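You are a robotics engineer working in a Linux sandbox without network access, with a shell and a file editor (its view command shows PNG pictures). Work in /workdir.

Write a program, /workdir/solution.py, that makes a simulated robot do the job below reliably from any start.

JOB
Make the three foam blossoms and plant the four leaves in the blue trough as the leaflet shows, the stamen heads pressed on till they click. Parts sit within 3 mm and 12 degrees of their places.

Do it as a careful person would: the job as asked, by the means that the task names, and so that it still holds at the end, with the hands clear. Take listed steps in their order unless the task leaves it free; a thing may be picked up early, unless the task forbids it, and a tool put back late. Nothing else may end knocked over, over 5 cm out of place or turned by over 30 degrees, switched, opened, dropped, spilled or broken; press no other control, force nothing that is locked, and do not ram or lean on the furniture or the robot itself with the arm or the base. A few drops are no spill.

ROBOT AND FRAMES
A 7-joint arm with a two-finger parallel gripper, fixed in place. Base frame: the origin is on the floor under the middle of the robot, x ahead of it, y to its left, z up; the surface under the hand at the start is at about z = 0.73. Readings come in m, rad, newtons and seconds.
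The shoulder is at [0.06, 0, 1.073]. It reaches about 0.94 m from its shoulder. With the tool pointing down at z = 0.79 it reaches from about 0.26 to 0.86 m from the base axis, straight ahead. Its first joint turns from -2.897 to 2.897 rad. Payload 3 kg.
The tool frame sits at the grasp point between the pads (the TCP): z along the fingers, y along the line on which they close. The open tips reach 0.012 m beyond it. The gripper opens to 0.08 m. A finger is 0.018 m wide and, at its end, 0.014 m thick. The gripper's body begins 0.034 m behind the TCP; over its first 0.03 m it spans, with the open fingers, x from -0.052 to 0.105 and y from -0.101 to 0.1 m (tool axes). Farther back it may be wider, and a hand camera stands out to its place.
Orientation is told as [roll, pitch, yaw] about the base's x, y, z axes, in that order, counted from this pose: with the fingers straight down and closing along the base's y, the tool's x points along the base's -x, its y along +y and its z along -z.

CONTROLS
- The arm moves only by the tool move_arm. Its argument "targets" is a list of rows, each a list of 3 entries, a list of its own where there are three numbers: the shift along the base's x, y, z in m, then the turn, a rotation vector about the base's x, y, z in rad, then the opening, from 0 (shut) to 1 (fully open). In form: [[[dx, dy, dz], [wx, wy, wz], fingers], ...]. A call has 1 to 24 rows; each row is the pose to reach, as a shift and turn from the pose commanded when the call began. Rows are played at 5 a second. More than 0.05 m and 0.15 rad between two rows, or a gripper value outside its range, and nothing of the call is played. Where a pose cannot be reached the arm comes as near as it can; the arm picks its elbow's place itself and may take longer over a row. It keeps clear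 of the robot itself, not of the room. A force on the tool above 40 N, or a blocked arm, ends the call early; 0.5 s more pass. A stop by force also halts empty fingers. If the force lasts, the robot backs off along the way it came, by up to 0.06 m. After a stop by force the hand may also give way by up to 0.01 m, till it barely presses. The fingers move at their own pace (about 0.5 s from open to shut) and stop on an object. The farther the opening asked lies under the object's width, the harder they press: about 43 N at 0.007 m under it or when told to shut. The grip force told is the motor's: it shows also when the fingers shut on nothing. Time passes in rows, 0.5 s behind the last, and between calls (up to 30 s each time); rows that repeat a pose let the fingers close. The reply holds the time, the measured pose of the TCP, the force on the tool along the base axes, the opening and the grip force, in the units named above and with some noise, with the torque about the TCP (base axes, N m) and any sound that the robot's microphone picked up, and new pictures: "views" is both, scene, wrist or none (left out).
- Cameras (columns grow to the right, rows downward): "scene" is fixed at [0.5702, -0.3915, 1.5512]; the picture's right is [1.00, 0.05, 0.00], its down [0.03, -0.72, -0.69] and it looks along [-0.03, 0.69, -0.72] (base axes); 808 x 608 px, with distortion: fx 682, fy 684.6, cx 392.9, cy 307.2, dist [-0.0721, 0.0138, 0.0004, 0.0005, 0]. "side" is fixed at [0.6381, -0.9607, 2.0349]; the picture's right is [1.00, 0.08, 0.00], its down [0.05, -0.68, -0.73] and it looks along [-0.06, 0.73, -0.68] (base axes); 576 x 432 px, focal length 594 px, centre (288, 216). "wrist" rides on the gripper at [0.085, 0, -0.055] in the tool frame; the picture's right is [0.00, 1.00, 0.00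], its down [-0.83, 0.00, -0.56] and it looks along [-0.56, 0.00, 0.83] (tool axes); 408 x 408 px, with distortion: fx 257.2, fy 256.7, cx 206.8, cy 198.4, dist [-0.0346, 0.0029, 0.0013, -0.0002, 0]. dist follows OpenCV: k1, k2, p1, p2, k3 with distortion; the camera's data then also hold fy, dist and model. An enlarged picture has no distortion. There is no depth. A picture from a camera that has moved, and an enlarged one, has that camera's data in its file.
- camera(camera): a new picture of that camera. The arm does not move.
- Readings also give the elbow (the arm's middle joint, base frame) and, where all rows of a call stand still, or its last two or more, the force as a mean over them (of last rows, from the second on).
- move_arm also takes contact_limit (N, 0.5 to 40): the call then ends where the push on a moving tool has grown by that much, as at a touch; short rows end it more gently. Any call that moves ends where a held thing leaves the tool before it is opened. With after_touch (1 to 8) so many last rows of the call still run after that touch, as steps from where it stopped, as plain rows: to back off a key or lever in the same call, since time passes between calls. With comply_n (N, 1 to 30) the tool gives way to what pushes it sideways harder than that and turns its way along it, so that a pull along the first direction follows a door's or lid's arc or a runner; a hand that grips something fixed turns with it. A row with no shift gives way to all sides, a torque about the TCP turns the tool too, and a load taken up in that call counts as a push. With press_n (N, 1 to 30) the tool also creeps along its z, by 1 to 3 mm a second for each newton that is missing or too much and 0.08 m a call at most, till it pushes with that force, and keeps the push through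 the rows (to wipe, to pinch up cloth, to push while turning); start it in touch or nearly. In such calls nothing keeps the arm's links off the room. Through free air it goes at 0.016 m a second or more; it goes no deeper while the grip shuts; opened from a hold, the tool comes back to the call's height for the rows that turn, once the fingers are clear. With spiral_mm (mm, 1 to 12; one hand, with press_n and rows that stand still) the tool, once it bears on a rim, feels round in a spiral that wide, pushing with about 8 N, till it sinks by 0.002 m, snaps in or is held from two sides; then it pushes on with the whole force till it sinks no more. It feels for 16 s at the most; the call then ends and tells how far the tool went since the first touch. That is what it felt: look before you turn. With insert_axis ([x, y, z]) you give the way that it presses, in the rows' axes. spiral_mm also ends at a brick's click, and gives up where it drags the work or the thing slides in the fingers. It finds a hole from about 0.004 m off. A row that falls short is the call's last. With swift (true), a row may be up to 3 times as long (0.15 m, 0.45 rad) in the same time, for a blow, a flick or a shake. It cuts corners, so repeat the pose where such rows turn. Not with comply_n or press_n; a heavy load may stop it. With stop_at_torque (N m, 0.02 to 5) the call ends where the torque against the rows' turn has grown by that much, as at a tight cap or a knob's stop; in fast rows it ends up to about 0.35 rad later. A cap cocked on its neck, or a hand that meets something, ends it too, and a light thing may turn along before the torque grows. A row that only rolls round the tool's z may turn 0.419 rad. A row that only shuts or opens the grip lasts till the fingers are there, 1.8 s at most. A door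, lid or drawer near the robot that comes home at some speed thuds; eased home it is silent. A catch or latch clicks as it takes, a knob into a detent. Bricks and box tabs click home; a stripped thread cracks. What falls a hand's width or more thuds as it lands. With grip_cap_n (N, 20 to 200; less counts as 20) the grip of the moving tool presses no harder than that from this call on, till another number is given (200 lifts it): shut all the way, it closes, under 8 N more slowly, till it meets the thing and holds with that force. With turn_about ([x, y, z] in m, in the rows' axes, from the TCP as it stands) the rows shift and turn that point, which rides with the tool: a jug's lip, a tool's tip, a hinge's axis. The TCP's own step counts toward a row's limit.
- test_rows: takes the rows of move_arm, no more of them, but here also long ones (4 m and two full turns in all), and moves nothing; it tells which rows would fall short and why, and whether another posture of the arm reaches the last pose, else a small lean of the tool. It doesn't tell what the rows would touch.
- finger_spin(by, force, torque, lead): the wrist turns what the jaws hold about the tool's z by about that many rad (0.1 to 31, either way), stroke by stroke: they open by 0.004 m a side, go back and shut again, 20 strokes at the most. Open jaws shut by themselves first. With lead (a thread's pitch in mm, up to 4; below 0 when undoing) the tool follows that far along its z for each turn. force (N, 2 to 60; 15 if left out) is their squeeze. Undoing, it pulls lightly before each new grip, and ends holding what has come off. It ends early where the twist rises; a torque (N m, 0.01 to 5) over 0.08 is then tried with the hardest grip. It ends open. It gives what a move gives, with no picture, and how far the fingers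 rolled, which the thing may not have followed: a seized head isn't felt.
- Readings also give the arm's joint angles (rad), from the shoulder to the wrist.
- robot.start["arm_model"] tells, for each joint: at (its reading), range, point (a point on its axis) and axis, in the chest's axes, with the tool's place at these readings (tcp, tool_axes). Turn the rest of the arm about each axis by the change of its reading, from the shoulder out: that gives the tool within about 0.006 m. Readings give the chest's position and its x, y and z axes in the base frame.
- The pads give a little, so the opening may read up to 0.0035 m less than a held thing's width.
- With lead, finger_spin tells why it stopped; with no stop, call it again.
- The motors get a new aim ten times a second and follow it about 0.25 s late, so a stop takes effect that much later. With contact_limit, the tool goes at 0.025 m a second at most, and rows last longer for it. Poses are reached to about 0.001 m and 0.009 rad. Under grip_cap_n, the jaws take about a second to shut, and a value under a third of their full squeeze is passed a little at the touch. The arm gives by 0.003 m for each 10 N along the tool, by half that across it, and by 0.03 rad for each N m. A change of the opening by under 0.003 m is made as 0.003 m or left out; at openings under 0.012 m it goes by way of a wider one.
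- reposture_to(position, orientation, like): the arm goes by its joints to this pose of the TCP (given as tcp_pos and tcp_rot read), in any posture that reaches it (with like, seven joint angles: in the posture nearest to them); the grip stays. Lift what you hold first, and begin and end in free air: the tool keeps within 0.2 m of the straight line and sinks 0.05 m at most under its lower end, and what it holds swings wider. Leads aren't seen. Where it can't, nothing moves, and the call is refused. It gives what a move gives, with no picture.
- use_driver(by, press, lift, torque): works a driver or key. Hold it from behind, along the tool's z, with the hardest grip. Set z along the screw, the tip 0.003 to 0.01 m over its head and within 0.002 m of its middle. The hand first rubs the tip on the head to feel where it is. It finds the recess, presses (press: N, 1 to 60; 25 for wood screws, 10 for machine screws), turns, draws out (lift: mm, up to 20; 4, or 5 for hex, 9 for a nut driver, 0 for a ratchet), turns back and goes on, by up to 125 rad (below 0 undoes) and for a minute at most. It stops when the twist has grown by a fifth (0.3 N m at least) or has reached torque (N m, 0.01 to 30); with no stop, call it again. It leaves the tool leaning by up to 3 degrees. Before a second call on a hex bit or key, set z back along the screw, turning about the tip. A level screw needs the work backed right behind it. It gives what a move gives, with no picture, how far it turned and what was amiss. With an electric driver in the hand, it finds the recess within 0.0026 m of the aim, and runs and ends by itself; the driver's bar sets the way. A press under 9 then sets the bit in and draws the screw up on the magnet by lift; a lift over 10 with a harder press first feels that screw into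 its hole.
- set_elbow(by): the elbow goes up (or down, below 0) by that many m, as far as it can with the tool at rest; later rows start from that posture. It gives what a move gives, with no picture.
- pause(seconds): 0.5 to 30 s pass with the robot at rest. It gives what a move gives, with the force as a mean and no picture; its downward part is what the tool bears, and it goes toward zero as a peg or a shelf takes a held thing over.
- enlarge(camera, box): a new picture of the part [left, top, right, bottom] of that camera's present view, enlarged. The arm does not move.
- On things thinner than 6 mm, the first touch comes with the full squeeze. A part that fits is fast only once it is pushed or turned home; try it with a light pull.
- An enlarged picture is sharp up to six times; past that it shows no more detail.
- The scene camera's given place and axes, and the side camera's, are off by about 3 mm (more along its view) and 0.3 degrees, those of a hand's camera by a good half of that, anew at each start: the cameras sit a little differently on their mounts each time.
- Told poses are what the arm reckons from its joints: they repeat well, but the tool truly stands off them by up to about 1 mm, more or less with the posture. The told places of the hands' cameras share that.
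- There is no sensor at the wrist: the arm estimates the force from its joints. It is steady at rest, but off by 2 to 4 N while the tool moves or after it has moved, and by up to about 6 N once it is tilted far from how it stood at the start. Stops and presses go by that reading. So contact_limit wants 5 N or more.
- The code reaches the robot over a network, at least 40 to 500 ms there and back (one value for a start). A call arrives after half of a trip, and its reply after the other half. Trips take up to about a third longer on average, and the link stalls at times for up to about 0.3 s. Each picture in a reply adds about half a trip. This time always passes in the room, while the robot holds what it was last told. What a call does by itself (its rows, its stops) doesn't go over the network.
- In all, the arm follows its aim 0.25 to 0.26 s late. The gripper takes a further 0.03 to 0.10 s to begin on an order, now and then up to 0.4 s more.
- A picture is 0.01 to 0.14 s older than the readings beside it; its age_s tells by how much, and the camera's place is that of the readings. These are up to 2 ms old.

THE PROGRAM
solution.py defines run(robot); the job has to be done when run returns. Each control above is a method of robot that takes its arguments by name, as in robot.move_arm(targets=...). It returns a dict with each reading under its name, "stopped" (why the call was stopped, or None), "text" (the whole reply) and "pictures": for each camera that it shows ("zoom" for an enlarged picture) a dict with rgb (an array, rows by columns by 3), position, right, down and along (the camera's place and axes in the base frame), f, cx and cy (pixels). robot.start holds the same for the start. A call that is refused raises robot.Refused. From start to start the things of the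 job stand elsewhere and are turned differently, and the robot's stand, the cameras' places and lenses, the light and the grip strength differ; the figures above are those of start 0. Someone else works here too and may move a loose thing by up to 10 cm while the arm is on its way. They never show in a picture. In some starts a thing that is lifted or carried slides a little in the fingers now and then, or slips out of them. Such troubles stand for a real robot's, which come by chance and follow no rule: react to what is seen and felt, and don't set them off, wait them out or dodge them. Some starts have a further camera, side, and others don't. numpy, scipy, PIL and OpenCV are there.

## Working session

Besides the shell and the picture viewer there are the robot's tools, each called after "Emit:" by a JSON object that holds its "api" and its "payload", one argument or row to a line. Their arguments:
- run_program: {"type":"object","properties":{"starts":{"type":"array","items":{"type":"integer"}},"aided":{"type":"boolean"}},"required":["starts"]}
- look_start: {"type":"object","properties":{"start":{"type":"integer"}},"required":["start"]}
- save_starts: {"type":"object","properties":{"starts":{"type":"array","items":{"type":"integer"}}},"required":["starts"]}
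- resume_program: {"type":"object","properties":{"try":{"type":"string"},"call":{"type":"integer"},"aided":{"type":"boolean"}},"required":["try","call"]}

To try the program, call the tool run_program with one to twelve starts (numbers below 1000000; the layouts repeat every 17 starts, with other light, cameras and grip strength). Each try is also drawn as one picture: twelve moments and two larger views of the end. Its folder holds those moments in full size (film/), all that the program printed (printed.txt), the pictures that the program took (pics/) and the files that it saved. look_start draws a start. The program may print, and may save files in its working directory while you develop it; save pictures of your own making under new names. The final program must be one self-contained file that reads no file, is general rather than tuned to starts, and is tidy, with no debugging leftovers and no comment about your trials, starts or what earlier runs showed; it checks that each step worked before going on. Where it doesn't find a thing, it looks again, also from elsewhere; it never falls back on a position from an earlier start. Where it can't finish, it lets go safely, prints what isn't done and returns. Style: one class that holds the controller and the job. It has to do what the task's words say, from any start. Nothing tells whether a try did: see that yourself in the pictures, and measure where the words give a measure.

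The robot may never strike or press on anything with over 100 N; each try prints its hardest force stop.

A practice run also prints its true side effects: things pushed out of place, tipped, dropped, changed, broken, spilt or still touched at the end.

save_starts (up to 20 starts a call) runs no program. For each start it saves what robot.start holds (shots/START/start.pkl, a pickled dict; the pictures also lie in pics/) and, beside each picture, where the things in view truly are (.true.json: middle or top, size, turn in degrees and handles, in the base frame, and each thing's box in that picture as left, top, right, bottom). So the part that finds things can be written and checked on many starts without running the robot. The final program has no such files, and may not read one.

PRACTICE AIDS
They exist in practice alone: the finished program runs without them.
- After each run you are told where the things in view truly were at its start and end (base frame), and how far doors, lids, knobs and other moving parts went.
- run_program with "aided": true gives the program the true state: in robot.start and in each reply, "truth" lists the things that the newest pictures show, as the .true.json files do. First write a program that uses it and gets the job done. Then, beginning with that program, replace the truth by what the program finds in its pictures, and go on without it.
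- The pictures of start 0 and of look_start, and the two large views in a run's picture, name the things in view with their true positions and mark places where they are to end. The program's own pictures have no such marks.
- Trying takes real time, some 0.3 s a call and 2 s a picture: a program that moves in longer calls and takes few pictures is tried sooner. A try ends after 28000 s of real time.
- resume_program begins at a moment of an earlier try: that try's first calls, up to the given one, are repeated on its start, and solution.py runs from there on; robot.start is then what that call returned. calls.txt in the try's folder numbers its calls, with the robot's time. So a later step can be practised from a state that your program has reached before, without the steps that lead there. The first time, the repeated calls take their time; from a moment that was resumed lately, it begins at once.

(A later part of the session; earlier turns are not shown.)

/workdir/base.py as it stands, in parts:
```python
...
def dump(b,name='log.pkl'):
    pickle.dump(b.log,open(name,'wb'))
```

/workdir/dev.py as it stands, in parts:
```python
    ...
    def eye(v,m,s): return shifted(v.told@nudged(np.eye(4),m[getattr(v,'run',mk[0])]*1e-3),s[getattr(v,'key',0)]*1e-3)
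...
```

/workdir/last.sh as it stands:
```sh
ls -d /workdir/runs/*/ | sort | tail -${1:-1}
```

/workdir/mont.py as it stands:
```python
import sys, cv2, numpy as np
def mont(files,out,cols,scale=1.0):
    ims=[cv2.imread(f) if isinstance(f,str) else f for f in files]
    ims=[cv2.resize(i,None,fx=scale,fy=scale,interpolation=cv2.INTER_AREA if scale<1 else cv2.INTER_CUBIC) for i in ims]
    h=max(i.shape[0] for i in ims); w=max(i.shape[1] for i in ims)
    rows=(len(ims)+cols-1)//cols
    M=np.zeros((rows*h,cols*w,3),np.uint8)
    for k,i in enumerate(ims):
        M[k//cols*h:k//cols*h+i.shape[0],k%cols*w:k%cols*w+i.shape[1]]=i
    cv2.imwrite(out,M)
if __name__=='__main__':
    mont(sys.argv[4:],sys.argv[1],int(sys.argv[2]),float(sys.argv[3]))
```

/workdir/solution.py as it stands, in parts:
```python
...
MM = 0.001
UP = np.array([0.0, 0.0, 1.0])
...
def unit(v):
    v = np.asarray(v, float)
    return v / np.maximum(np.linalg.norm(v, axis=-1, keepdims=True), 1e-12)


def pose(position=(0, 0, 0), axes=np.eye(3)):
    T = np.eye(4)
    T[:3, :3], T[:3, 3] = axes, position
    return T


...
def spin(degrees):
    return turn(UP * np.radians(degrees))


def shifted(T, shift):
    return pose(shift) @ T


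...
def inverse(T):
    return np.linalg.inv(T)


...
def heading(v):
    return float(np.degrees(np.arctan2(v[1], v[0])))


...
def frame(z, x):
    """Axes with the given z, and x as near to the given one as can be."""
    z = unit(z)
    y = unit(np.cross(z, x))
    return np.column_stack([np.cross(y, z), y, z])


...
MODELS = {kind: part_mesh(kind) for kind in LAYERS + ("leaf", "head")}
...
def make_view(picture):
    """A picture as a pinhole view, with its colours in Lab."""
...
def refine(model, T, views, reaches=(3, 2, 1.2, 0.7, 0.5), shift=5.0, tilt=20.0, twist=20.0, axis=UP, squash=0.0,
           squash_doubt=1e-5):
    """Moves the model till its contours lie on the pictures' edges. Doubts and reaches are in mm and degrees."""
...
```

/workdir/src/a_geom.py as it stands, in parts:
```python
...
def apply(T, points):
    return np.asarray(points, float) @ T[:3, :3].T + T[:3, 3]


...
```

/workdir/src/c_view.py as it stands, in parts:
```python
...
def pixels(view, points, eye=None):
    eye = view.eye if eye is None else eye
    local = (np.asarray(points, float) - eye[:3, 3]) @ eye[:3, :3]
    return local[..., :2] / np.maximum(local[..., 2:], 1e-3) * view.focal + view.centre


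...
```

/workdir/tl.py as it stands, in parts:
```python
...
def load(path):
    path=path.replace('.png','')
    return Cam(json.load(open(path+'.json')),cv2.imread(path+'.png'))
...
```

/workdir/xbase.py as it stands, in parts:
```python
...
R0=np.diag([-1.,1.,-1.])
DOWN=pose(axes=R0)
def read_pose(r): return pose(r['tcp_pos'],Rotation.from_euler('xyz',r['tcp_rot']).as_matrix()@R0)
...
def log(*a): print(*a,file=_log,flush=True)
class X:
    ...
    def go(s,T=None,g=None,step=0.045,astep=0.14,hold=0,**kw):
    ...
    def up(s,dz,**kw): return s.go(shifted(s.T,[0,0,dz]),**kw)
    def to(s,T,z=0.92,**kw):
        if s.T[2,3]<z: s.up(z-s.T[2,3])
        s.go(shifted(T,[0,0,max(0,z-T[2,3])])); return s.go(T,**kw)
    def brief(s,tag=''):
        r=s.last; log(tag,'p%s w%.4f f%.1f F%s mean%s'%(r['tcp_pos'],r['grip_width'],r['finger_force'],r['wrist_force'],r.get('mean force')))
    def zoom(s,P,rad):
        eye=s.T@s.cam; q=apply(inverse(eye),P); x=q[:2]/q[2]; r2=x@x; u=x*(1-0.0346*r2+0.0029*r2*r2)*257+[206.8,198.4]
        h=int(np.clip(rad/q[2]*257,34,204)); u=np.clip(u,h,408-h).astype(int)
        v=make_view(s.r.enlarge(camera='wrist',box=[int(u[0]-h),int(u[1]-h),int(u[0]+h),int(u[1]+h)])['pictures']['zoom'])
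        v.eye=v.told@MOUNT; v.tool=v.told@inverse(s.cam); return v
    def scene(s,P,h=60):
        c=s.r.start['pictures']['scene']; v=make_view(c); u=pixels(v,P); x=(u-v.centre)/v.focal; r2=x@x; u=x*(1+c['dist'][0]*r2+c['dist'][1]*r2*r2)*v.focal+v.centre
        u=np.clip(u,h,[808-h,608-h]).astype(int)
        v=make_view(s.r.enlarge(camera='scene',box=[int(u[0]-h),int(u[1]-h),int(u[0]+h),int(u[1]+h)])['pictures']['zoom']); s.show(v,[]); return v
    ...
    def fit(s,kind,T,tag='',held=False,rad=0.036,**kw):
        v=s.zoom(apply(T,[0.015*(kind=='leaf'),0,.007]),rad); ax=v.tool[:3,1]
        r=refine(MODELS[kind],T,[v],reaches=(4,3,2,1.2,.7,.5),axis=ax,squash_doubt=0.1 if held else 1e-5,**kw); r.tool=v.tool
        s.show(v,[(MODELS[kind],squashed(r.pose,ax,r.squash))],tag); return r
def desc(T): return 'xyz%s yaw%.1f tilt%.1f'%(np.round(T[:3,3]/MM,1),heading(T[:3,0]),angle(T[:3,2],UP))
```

View /workdir/v/a.png

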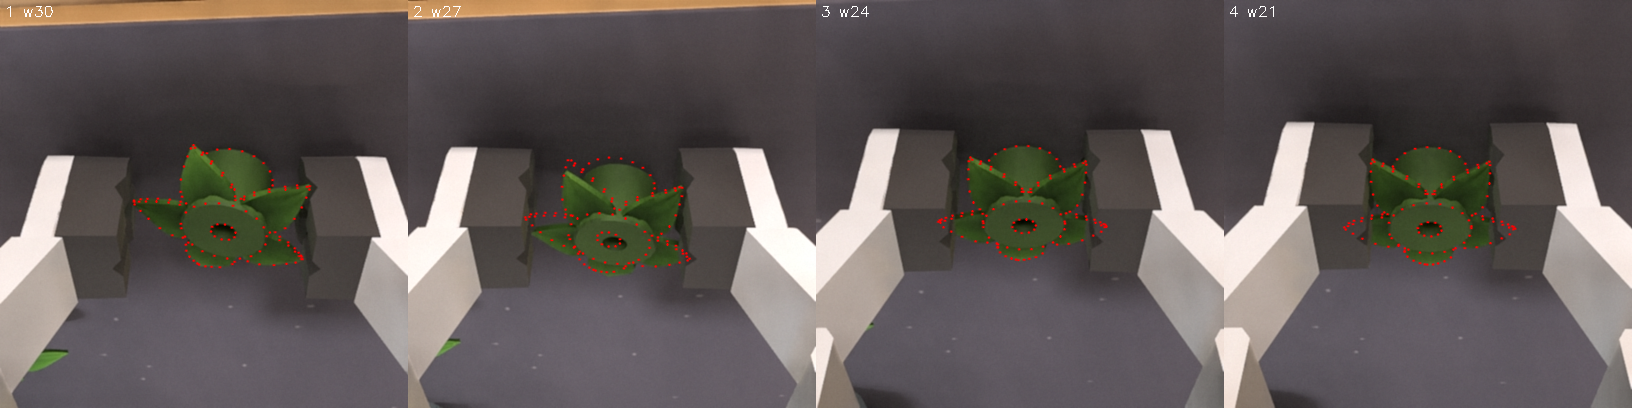

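```bash
cd /workdir; cat > t1.py <<'EOF'
def run(robot):
    x=X(robot); kind='calyx'
    T=pose([0.3583,0.4725,0.736])@spin(-119.7)
    x.to(shifted(pose(T[:3,3])@spin(45)@DOWN,[0,0,0.06]),g=0.045)
    for name,ang,ox,oy,zt,w in [('gap',90,1.8,0,3,25),('gap',90,1.8,0,6,22),('diag',0,5.3,0,3,28),('diag',0,5.3,0,5,24),('diag',0,2,0,3,26),('diag',180,0,0,3,26),('diag',180,5.3,0,3,20),('diag',0,5.3,0,3,16),('gap',90,1.8,0,3,18)]:
        r=x.fit(kind,T,'pre'); T=r.pose; log(name,ang,ox,zt,w,'pre',desc(T),round(r.fit,2))
        if r.fit<0.5:
            v=x.zoom(T[:3,3],0.04)
            r=max((refine(MODELS[kind],pose([*(T[:2,3]+np.array([a,b])*MM),0.736])@spin(c),[v]) for a in(-8,-4,0,4,8) for b in(-8,-4,0,4,8) for c in(0,24,48)),key=lambda r:r.fit); T=r.pose; log('  re',desc(T),r.fit)
        T=pose([*T[:2,3],0.736])@spin(heading(T[:3,0]))
        k=round((45-ang-heading(T[:3,0]))/72); T=T@spin(72*k)
        G=pose(np.array([ox,oy,zt+12])*MM)@spin(ang)@DOWN
        x.go(shifted(T@G,[0,0,.03]));x.go(T@G,step=0.015,hold=1)
        x.go(g=w*MM,hold=3); x.brief('   ')
        x.up(0.02,step=0.01,hold=1); r=x.fit(kind,shifted(T,[0,0,0.02]),name+str(w),True,rad=0.028); log('    moved',desc(inverse(shifted(T,[0,0,0.02]))@r.pose),'sq%.3f'%r.squash,round(r.fit,2)); x.brief('   ')
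        x.up(-0.0195,step=0.01,hold=1); x.go(g=0.045,hold=2); x.up(0.04)
EOF
cat src/[a-d]_*.py xbase.py t1.py > solution.py
```

```text
(no output)
```

Emit:
{"api": "run_program", "payload": {
  "starts": [0]
}}

```text
start 0: the program ran to its end; ended at 117 s after 85 calls; force stops 0; side effects: blossom calyx is still touched; picture: runs/011_start0/film.png
truly, at the start (base frame, m): calyx middle [0.358, 0.471, 0.742], turned -120.0 degrees; large petal layer middle [0.419, 0.75, 0.742], turned -120.0 degrees; medium petal layer middle [0.287, 0.539, 0.743], turned 120.0 degrees; small petal layer middle [0.478, 0.445, 0.744], turned -141.0 degrees; calyx middle [0.43, 0.472, 0.742], turned 124.0 degrees; large petal layer middle [0.295, 0.694, 0.742], turned 26.0 degrees; medium petal layer middle [0.392, 0.619, 0.743], turned -11.0 degrees; small petal layer middle [0.52, 0.397, 0.744], turned 140.0 degrees; calyx middle [0.583, 0.597, 0.742], turned 15.0 degrees; large petal layer middle [0.332, 0.806, 0.736], turned -136.0 degrees; medium petal layer middle [0.459, 0.667, 0.743], turned -138.0 degrees; small petal layer middle [0.585, 0.33, 0.744], turned 55.0 degrees; leaf pick middle [0.596, 0.127, 0.744], turned -65.0 degrees; leaf pick middle [0.783, 0.033, 0.745], turned 45.0 degrees; leaf pick middle [0.636, 0.105, 0.749], turned -119.0 degrees; leaf pick middle [0.838, 0.341, 0.751], turned 64.0 degrees
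truly, at the end (base frame, m): calyx middle [0.357, 0.478, 0.781], turned -70.0 degrees; large petal layer middle [0.419, 0.75, 0.742], turned -120.0 degrees; medium petal layer middle [0.287, 0.539, 0.743], turned 120.0 degrees; small petal layer middle [0.478, 0.445, 0.744], turned -141.0 degrees; calyx middle [0.43, 0.472, 0.742], turned 124.0 degrees; large petal layer middle [0.295, 0.694, 0.742], turned 26.0 degrees; medium petal layer middle [0.392, 0.619, 0.743], turned -11.0 degrees; small petal layer middle [0.52, 0.397, 0.744], turned 140.0 degrees; calyx middle [0.583, 0.597, 0.742], turned 15.0 degrees; large petal layer middle [0.332, 0.806, 0.736], turned -136.0 degrees; medium petal layer middle [0.459, 0.667, 0.743], turned -138.0 degrees; small petal layer middle [0.585, 0.33, 0.744], turned 55.0 degrees; leaf pick middle [0.596, 0.127, 0.744], turned -65.0 degrees; leaf pick middle [0.783, 0.033, 0.745], turned 45.0 degrees; leaf pick middle [0.636, 0.105, 0.749], turned -119.0 degrees; leaf pick middle [0.838, 0.341, 0.751], turned 64.0 degrees
```

```bash
cd /workdir; D=$(sh last.sh); cat $D/log.txt | cut -c1-110; python3 mont.py v/a.png 5 0.8 $D/d*[13579].png
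```

```text
gap 90 1.8 3 25 pre xyz[358.6 473.1 735.8] yaw-119.7 tilt0.8 0.81
    p[0.3593, 0.4721, 0.7511] w0.0260 f4.7 F[-0.4, -0.7, -0.1] mean[-0.33, -0.67, -0.16]
    moved xyz[-2.1 -1.5  1.8] yaw-2.9 tilt11.3 sq0.116 0.72
    p[0.3592, 0.4717, 0.7711] w0.0260 f4.4 F[-1.6, -0.8, -0.6] meanNone
gap 90 1.8 6 22 pre xyz[355.4 474.9 735.8] yaw-49.4 tilt0.8 0.81
    p[0.3566, 0.4739, 0.7544] w0.0233 f10.0 F[-0.9, -1.1, 3.6] mean[-1.1, -0.98, 2.28]
    moved xyz[-1.1 -2.3  0. ] yaw-4.3 tilt6.8 sq0.193 0.7
    p[0.3563, 0.4735, 0.7736] w0.0233 f9.5 F[-0.3, -1.1, 1.0] meanNone
diag 0 5.3 3 28 pre xyz[352.6 475.2 735.7] yaw-52.7 tilt0.8 0.8
    p[0.358, 0.4767, 0.7517] w0.0307 f9.7 F[-1.0, 0.4, 1.8] mean[-0.92, 0.19, 0.82]
    moved xyz[ 0.7  0.8 -0.4] yaw0.7 tilt5.8 sq0.011 0.69
    p[0.3575, 0.4772, 0.7708] w0.0307 f9.8 F[-1.0, -0.1, 0.0] meanNone
diag 0 5.3 5 24 pre xyz[346.1 477.8 740. ] yaw42.8 tilt20.2 0.22
  re xyz[350.2 481.  735.6] yaw19.7 tilt0.8 0.8712479354624447
    p[0.3556, 0.4836, 0.7528] w0.0254 f8.4 F[-1.4, -0.6, 0.5] mean[-1.35, -0.61, 0.52]
    moved xyz[-1.2  1.   1.7] yaw1.3 tilt4.5 sq0.186 0.67
    p[0.3553, 0.4831, 0.7731] w0.0254 f8.2 F[-1.8, -1.3, 0.6] meanNone
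diag 0 2 3 26 pre xyz[348.6 482.5 735.7] yaw21.4 tilt0.6 0.81
    p[0.3508, 0.4832, 0.7513] w0.0269 f6.1 F[-0.6, -1.2, 0.3] mean[-0.83, -1.22, 0.24]
    moved xyz[-0.3  1.2  0.2] yaw0.8 tilt2.5 sq0.154 0.67
    p[0.3503, 0.4838, 0.7711] w0.0269 f5.8 F[-0.8, -1.9, -0.3] meanNone
diag 180 0 3 26 pre xyz[347.4 482.6 735.8] yaw22.4 tilt0.6 0.82
    p[0.3474, 0.4832, 0.751] w0.0271 f5.5 F[0.2, -0.5, -0.2] mean[0.11, -0.47, -0.21]
    moved xyz[-0.3 -1.1  1.2] yaw-0.5 tilt3.5 sq0.143 0.71
    p[0.3477, 0.4828, 0.7714] w0.0271 f5.1 F[-0.7, 0.4, 0.4] meanNone
diag 180 5.3 3 20 pre xyz[345.7 482.9 735.7] yaw-121.9 tilt0.6 0.78
    p[0.3432, 0.4781, 0.7508] w0.0229 f18.5 F[-0.5, -0.4, 1.1] mean[-0.49, -0.52, 1.06]
    moved xyz[-2.3  0.3 -1. ] yaw-4.4 tilt3.6 sq0.031 0.31
    p[0.3428, 0.4791, 0.7707] w0.0229 f18.6 F[-0.5, 0.2, -0.1] meanNone
diag 0 5.3 3 16 pre xyz[345.2 484.1 735.8] yaw-122.5 tilt0.7 0.77
    p[0.3497, 0.4859, 0.7508] w0.0252 f43.5 F[-0.8, -1.1, -0.9] mean[-0.82, -1.08, -0.85]
    moved xyz[ 3.3 -0.1 -1.2] yaw0.9 tilt9.7 sq-0.001 0.56
    p[0.35, 0.486, 0.7714] w0.0254 f42.9 F[-1.5, -0.8, 0.4] meanNone
gap 90 1.8 3 18 pre xyz[349.5 483.6 740.4] yaw35.8 tilt13.3 0.06
  re xyz[355.4 484.5 736.8] yaw-17.4 tilt40.6 0.15535677140348794
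    p[0.3575, 0.4842, 0.7526] w0.0223 f25.3 F[0.1, -0.7, 3.3] mean[0.08, -0.37, 2.49]
    moved xyz[-1.7 -8.9  4.9] yaw4.6 tilt15.3 sq0.231 0.17
    p[0.3569, 0.4842, 0.7709] w0.0223 f25.3 F[-0.4, -1.3, -1.0] meanNone
```

View /workdir/v/a.png

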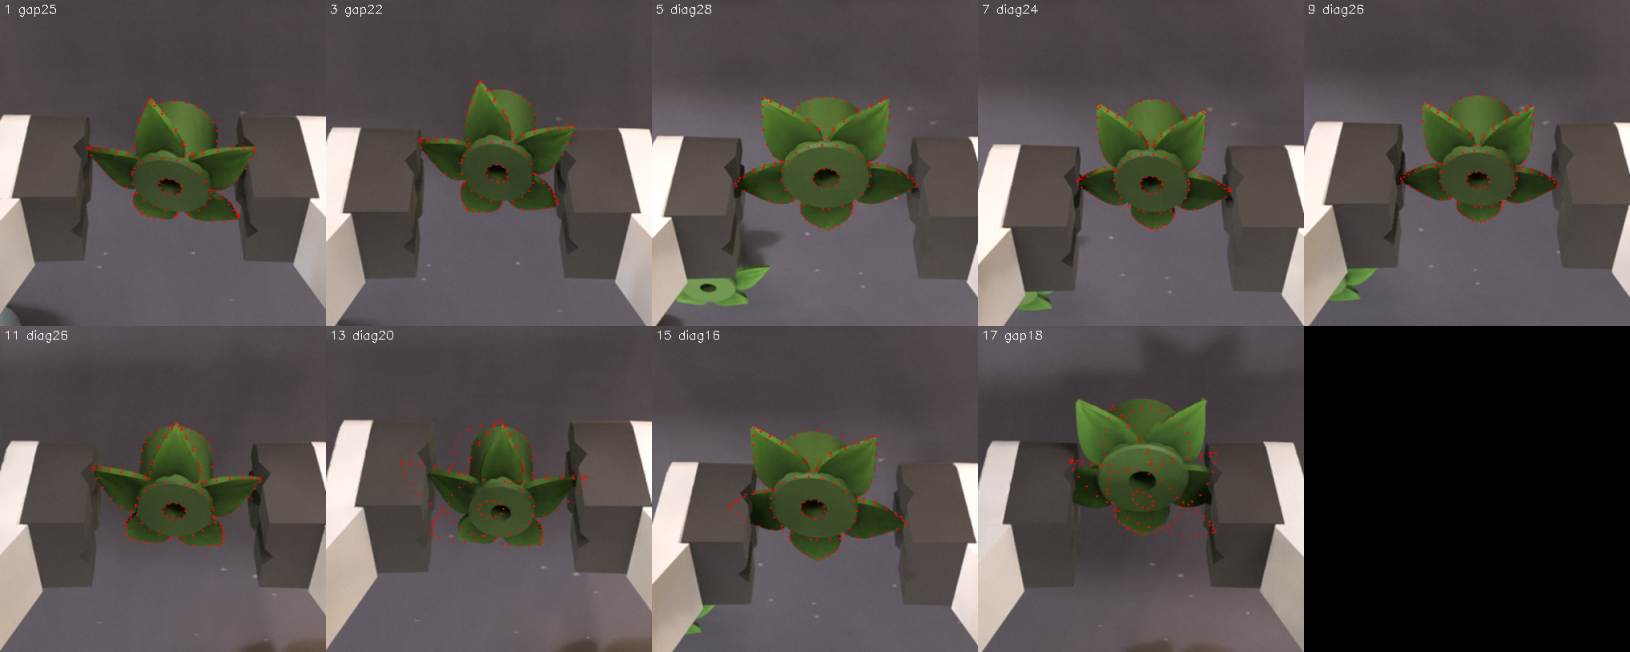

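```bash
cd /workdir
cat > t1.py <<'EOF'
def run(robot):
    x=X(robot); sc=make_view(robot.start['pictures']['scene'])
    P=np.array([0.56,0.15,0.98]); al=unit(P-sc.eye[:3,3]); z=unit(-UP-al*(al@-UP)); y=unit(np.cross(z,al))
    out=[]
    x.go(pose([0.5,0.2,1.0],R0),g=0.03)
    for a in (0,90,180,-90):
        T=pose(P,frame(z,-al))@spin(a)
        r=robot.reposture_to(position=list(P),orientation=list(Rotation.from_matrix(T[:3,:3]@R0.T).as_euler('xyz'))); x.T=read_pose(r); x.last=r; log(r['text'])
        v=x.scene(P-z*0.06,130); out.append((v,x.T,r['joint angles'],r['grip_width']))
        v=x.scene(P-z*0.16,280); out.append((v,x.T,r['joint angles'],r['grip_width']))
    for g in (0.08,0.04,0.012):
        x.go(g=g,hold=3); v=x.zoom(x.T[:3,3],g/2+0.02); out.append((v,v.tool,0,x.last['grip_width']))
    pickle.dump(out,open('out.pkl','wb'))
EOF
cat src/[a-d]_*.py xbase.py t1.py > solution.py
```

```text
(no output)
```

Emit:
{"api": "run_program", "payload": {
  "starts": [0]
}}

```text
start 0: the program ran to its end; ended at 30 s after 19 calls; force stops 0; side effects: none; picture: runs/012_start0/film.png
truly, at the start (base frame, m): calyx middle [0.358, 0.471, 0.742], turned -120.0 degrees; large petal layer middle [0.419, 0.75, 0.742], turned -120.0 degrees; medium petal layer middle [0.287, 0.539, 0.743], turned 120.0 degrees; small petal layer middle [0.478, 0.445, 0.744], turned -141.0 degrees; calyx middle [0.43, 0.472, 0.742], turned 124.0 degrees; large petal layer middle [0.295, 0.694, 0.742], turned 26.0 degrees; medium petal layer middle [0.392, 0.619, 0.743], turned -11.0 degrees; small petal layer middle [0.52, 0.397, 0.744], turned 140.0 degrees; calyx middle [0.583, 0.597, 0.742], turned 15.0 degrees; large petal layer middle [0.332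, 0.806, 0.736], turned -136.0 degrees; medium petal layer middle [0.459, 0.667, 0.743], turned -138.0 degrees; small petal layer middle [0.585, 0.33, 0.744], turned 55.0 degrees; leaf pick middle [0.596, 0.127, 0.744], turned -65.0 degrees; leaf pick middle [0.783, 0.033, 0.745], turned 45.0 degrees; leaf pick middle [0.636, 0.105, 0.749], turned -119.0 degrees; leaf pick middle [0.838, 0.341, 0.751], turned 64.0 degrees
truly, at the end (base frame, m): calyx middle [0.358, 0.471, 0.742], turned -120.0 degrees; large petal layer middle [0.419, 0.75, 0.742], turned -120.0 degrees; medium petal layer middle [0.287, 0.539, 0.743], turned 120.0 degrees; small petal layer middle [0.478, 0.445, 0.744], turned -141.0 degrees; calyx middle [0.43, 0.472, 0.742], turned 124.0 degrees; large petal layer middle [0.295, 0.694, 0.742], turned 26.0 degrees; medium petal layer middle [0.392, 0.619, 0.743], turned -11.0 degrees; small petal layer middle [0.52, 0.397, 0.744], turned 140.0 degrees; calyx middle [0.583, 0.597, 0.742], turned 15.0 degrees; large petal layer middle [0.332, 0.806, 0.736], turned -136.0 degrees; medium petal layer middle [0.459, 0.667, 0.743], turned -138.0 degrees; small petal layer middle [0.585, 0.33, 0.744], turned 55.0 degrees; leaf pick middle [0.596, 0.127, 0.744], turned -65.0 degrees; leaf pick middle [0.783, 0.033, 0.745], turned 45.0 degrees; leaf pick middle [0.636, 0.105, 0.749], turned -119.0 degrees; leaf pick middle [0.838, 0.341, 0.751], turned 64.0 degrees
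```

```bash
cd /workdir; D=$(sh last.sh); head -14 $D/log.txt; cat > hand1.py <<'EOF'
from dev import *
out=pickle.load(open('runs/012_start0/out.pkl','rb'))
ims=[]
for k in (0,2,4,6):
    v,T,q,w=out[k]; c=apply(inverse(T),v.eye[:3,3]); ax=np.eye(3)[1] if abs(c[0])>abs(c[1]) else np.eye(3)[0]
    a,b=np.meshgrid(np.arange(-120,120,.33),np.arange(-160,30,.33)); P=apply(T,(a[...,None]*ax+b[...,None]*UP)*MM)
    im=cv2.remap(v.rgb[...,::-1].copy(),pixels(v,P).astype(np.float32),None,cv2.INTER_CUBIC)
    for t in range(-120,121,20): cv2.line(im,(int((t+120)/.33),0),(int((t+120)/.33),600),(0,255,0) if t else (0,0,255),1); cv2.putText(im,str(t),(int((t+120)/.33),12),0,.4,(0,0,255))
    for t in range(-160,31,20): cv2.line(im,(0,int((t+160)/.33)),(800,int((t+160)/.33)),(0,255,0) if t else (0,0,255),1); cv2.putText(im,str(t),(0,int((t+160)/.33)),0,.4,(0,0,255))
    print(c); ims.append(im)
mont(ims,'v/a.png',2)
EOF
python3 hand1.py
```

```text
time_s: 5.5
tcp_pos: [0.56, 0.1505, 0.9808]
tcp_rot: [0.002, 0.811, 1.588]
wrist_force: [0.6, -0.2, 3.2]
wrist_torque: [0.32, -0.19, -0.23]
grip_width: 0.0296
finger_force: 0.1
joint angles: [0.339, 0.269, 0.201, 2.009, -0.74, 1.422, -0.714]
elbow: [0.207, 0.0689, 1.3561]
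chest position: [0.0, 0.0001, 1.073]
chest axes: [[1.0, 0.0, 0.0], [0.0, 1.0, 0.0], [0.0, 0.0, 1.0]]
time_s: 10.3
tcp_pos: [0.5606, 0.1497, 0.9803]
tcp_rot: [-0.81, 0.002, 0.023]
[ 0.7869 -0.0009  0.0001]
[ 0.004  -0.7867 -0.0016]
[-0.7869  0.0038  0.    ]
[0.0018 0.787  0.0006]
```

View /workdir/v/a.png

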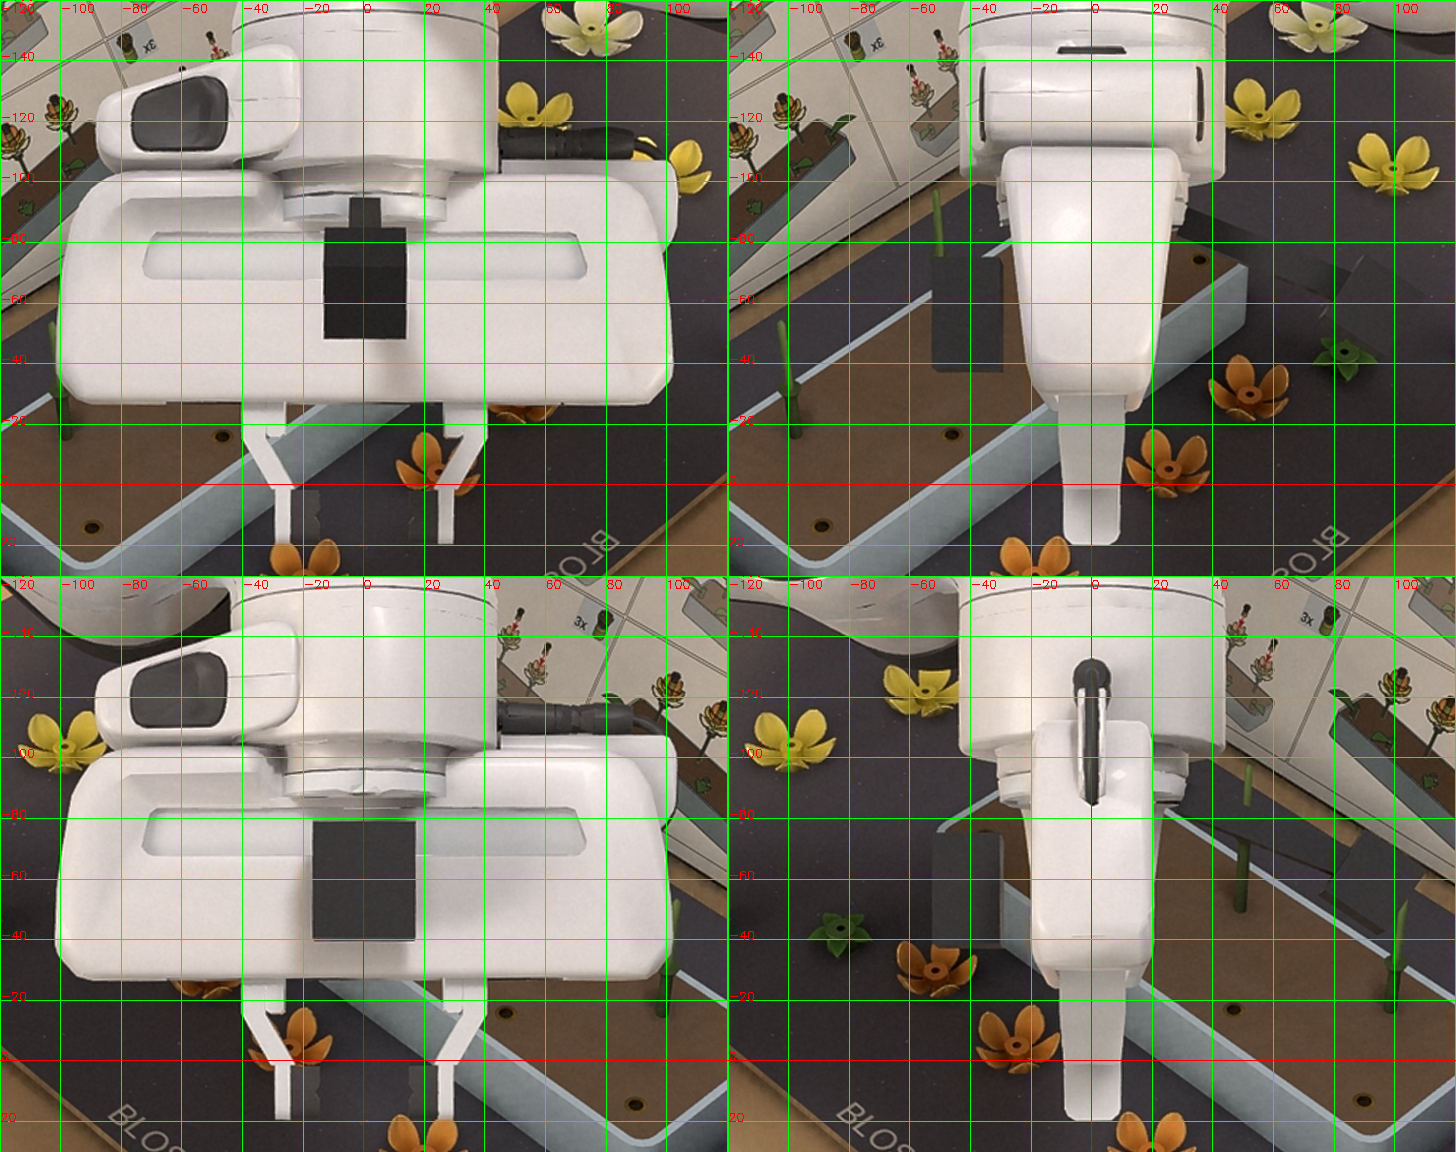

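```bash
cd /workdir; ls; ls src; wc -l src/*
```

```text
base.py
chk1.py
dev.py
fit2.py
fit3.py
fit4.py
fit5.py
fit6.py
fit_trough.py
hand1.py
last.sh
mont.py
pics
runs
shapes.pkl
shapes2.pkl
shots
solution.py
src
start0
t1.py
tl.py
trough0.pkl
trough1.pkl
v
xbase.py
a_geom.py
b_kit.py
c_view.py
d_fit.py
  124 src/a_geom.py
   63 src/b_kit.py
   93 src/c_view.py
   58 src/d_fit.py
  338 total
```

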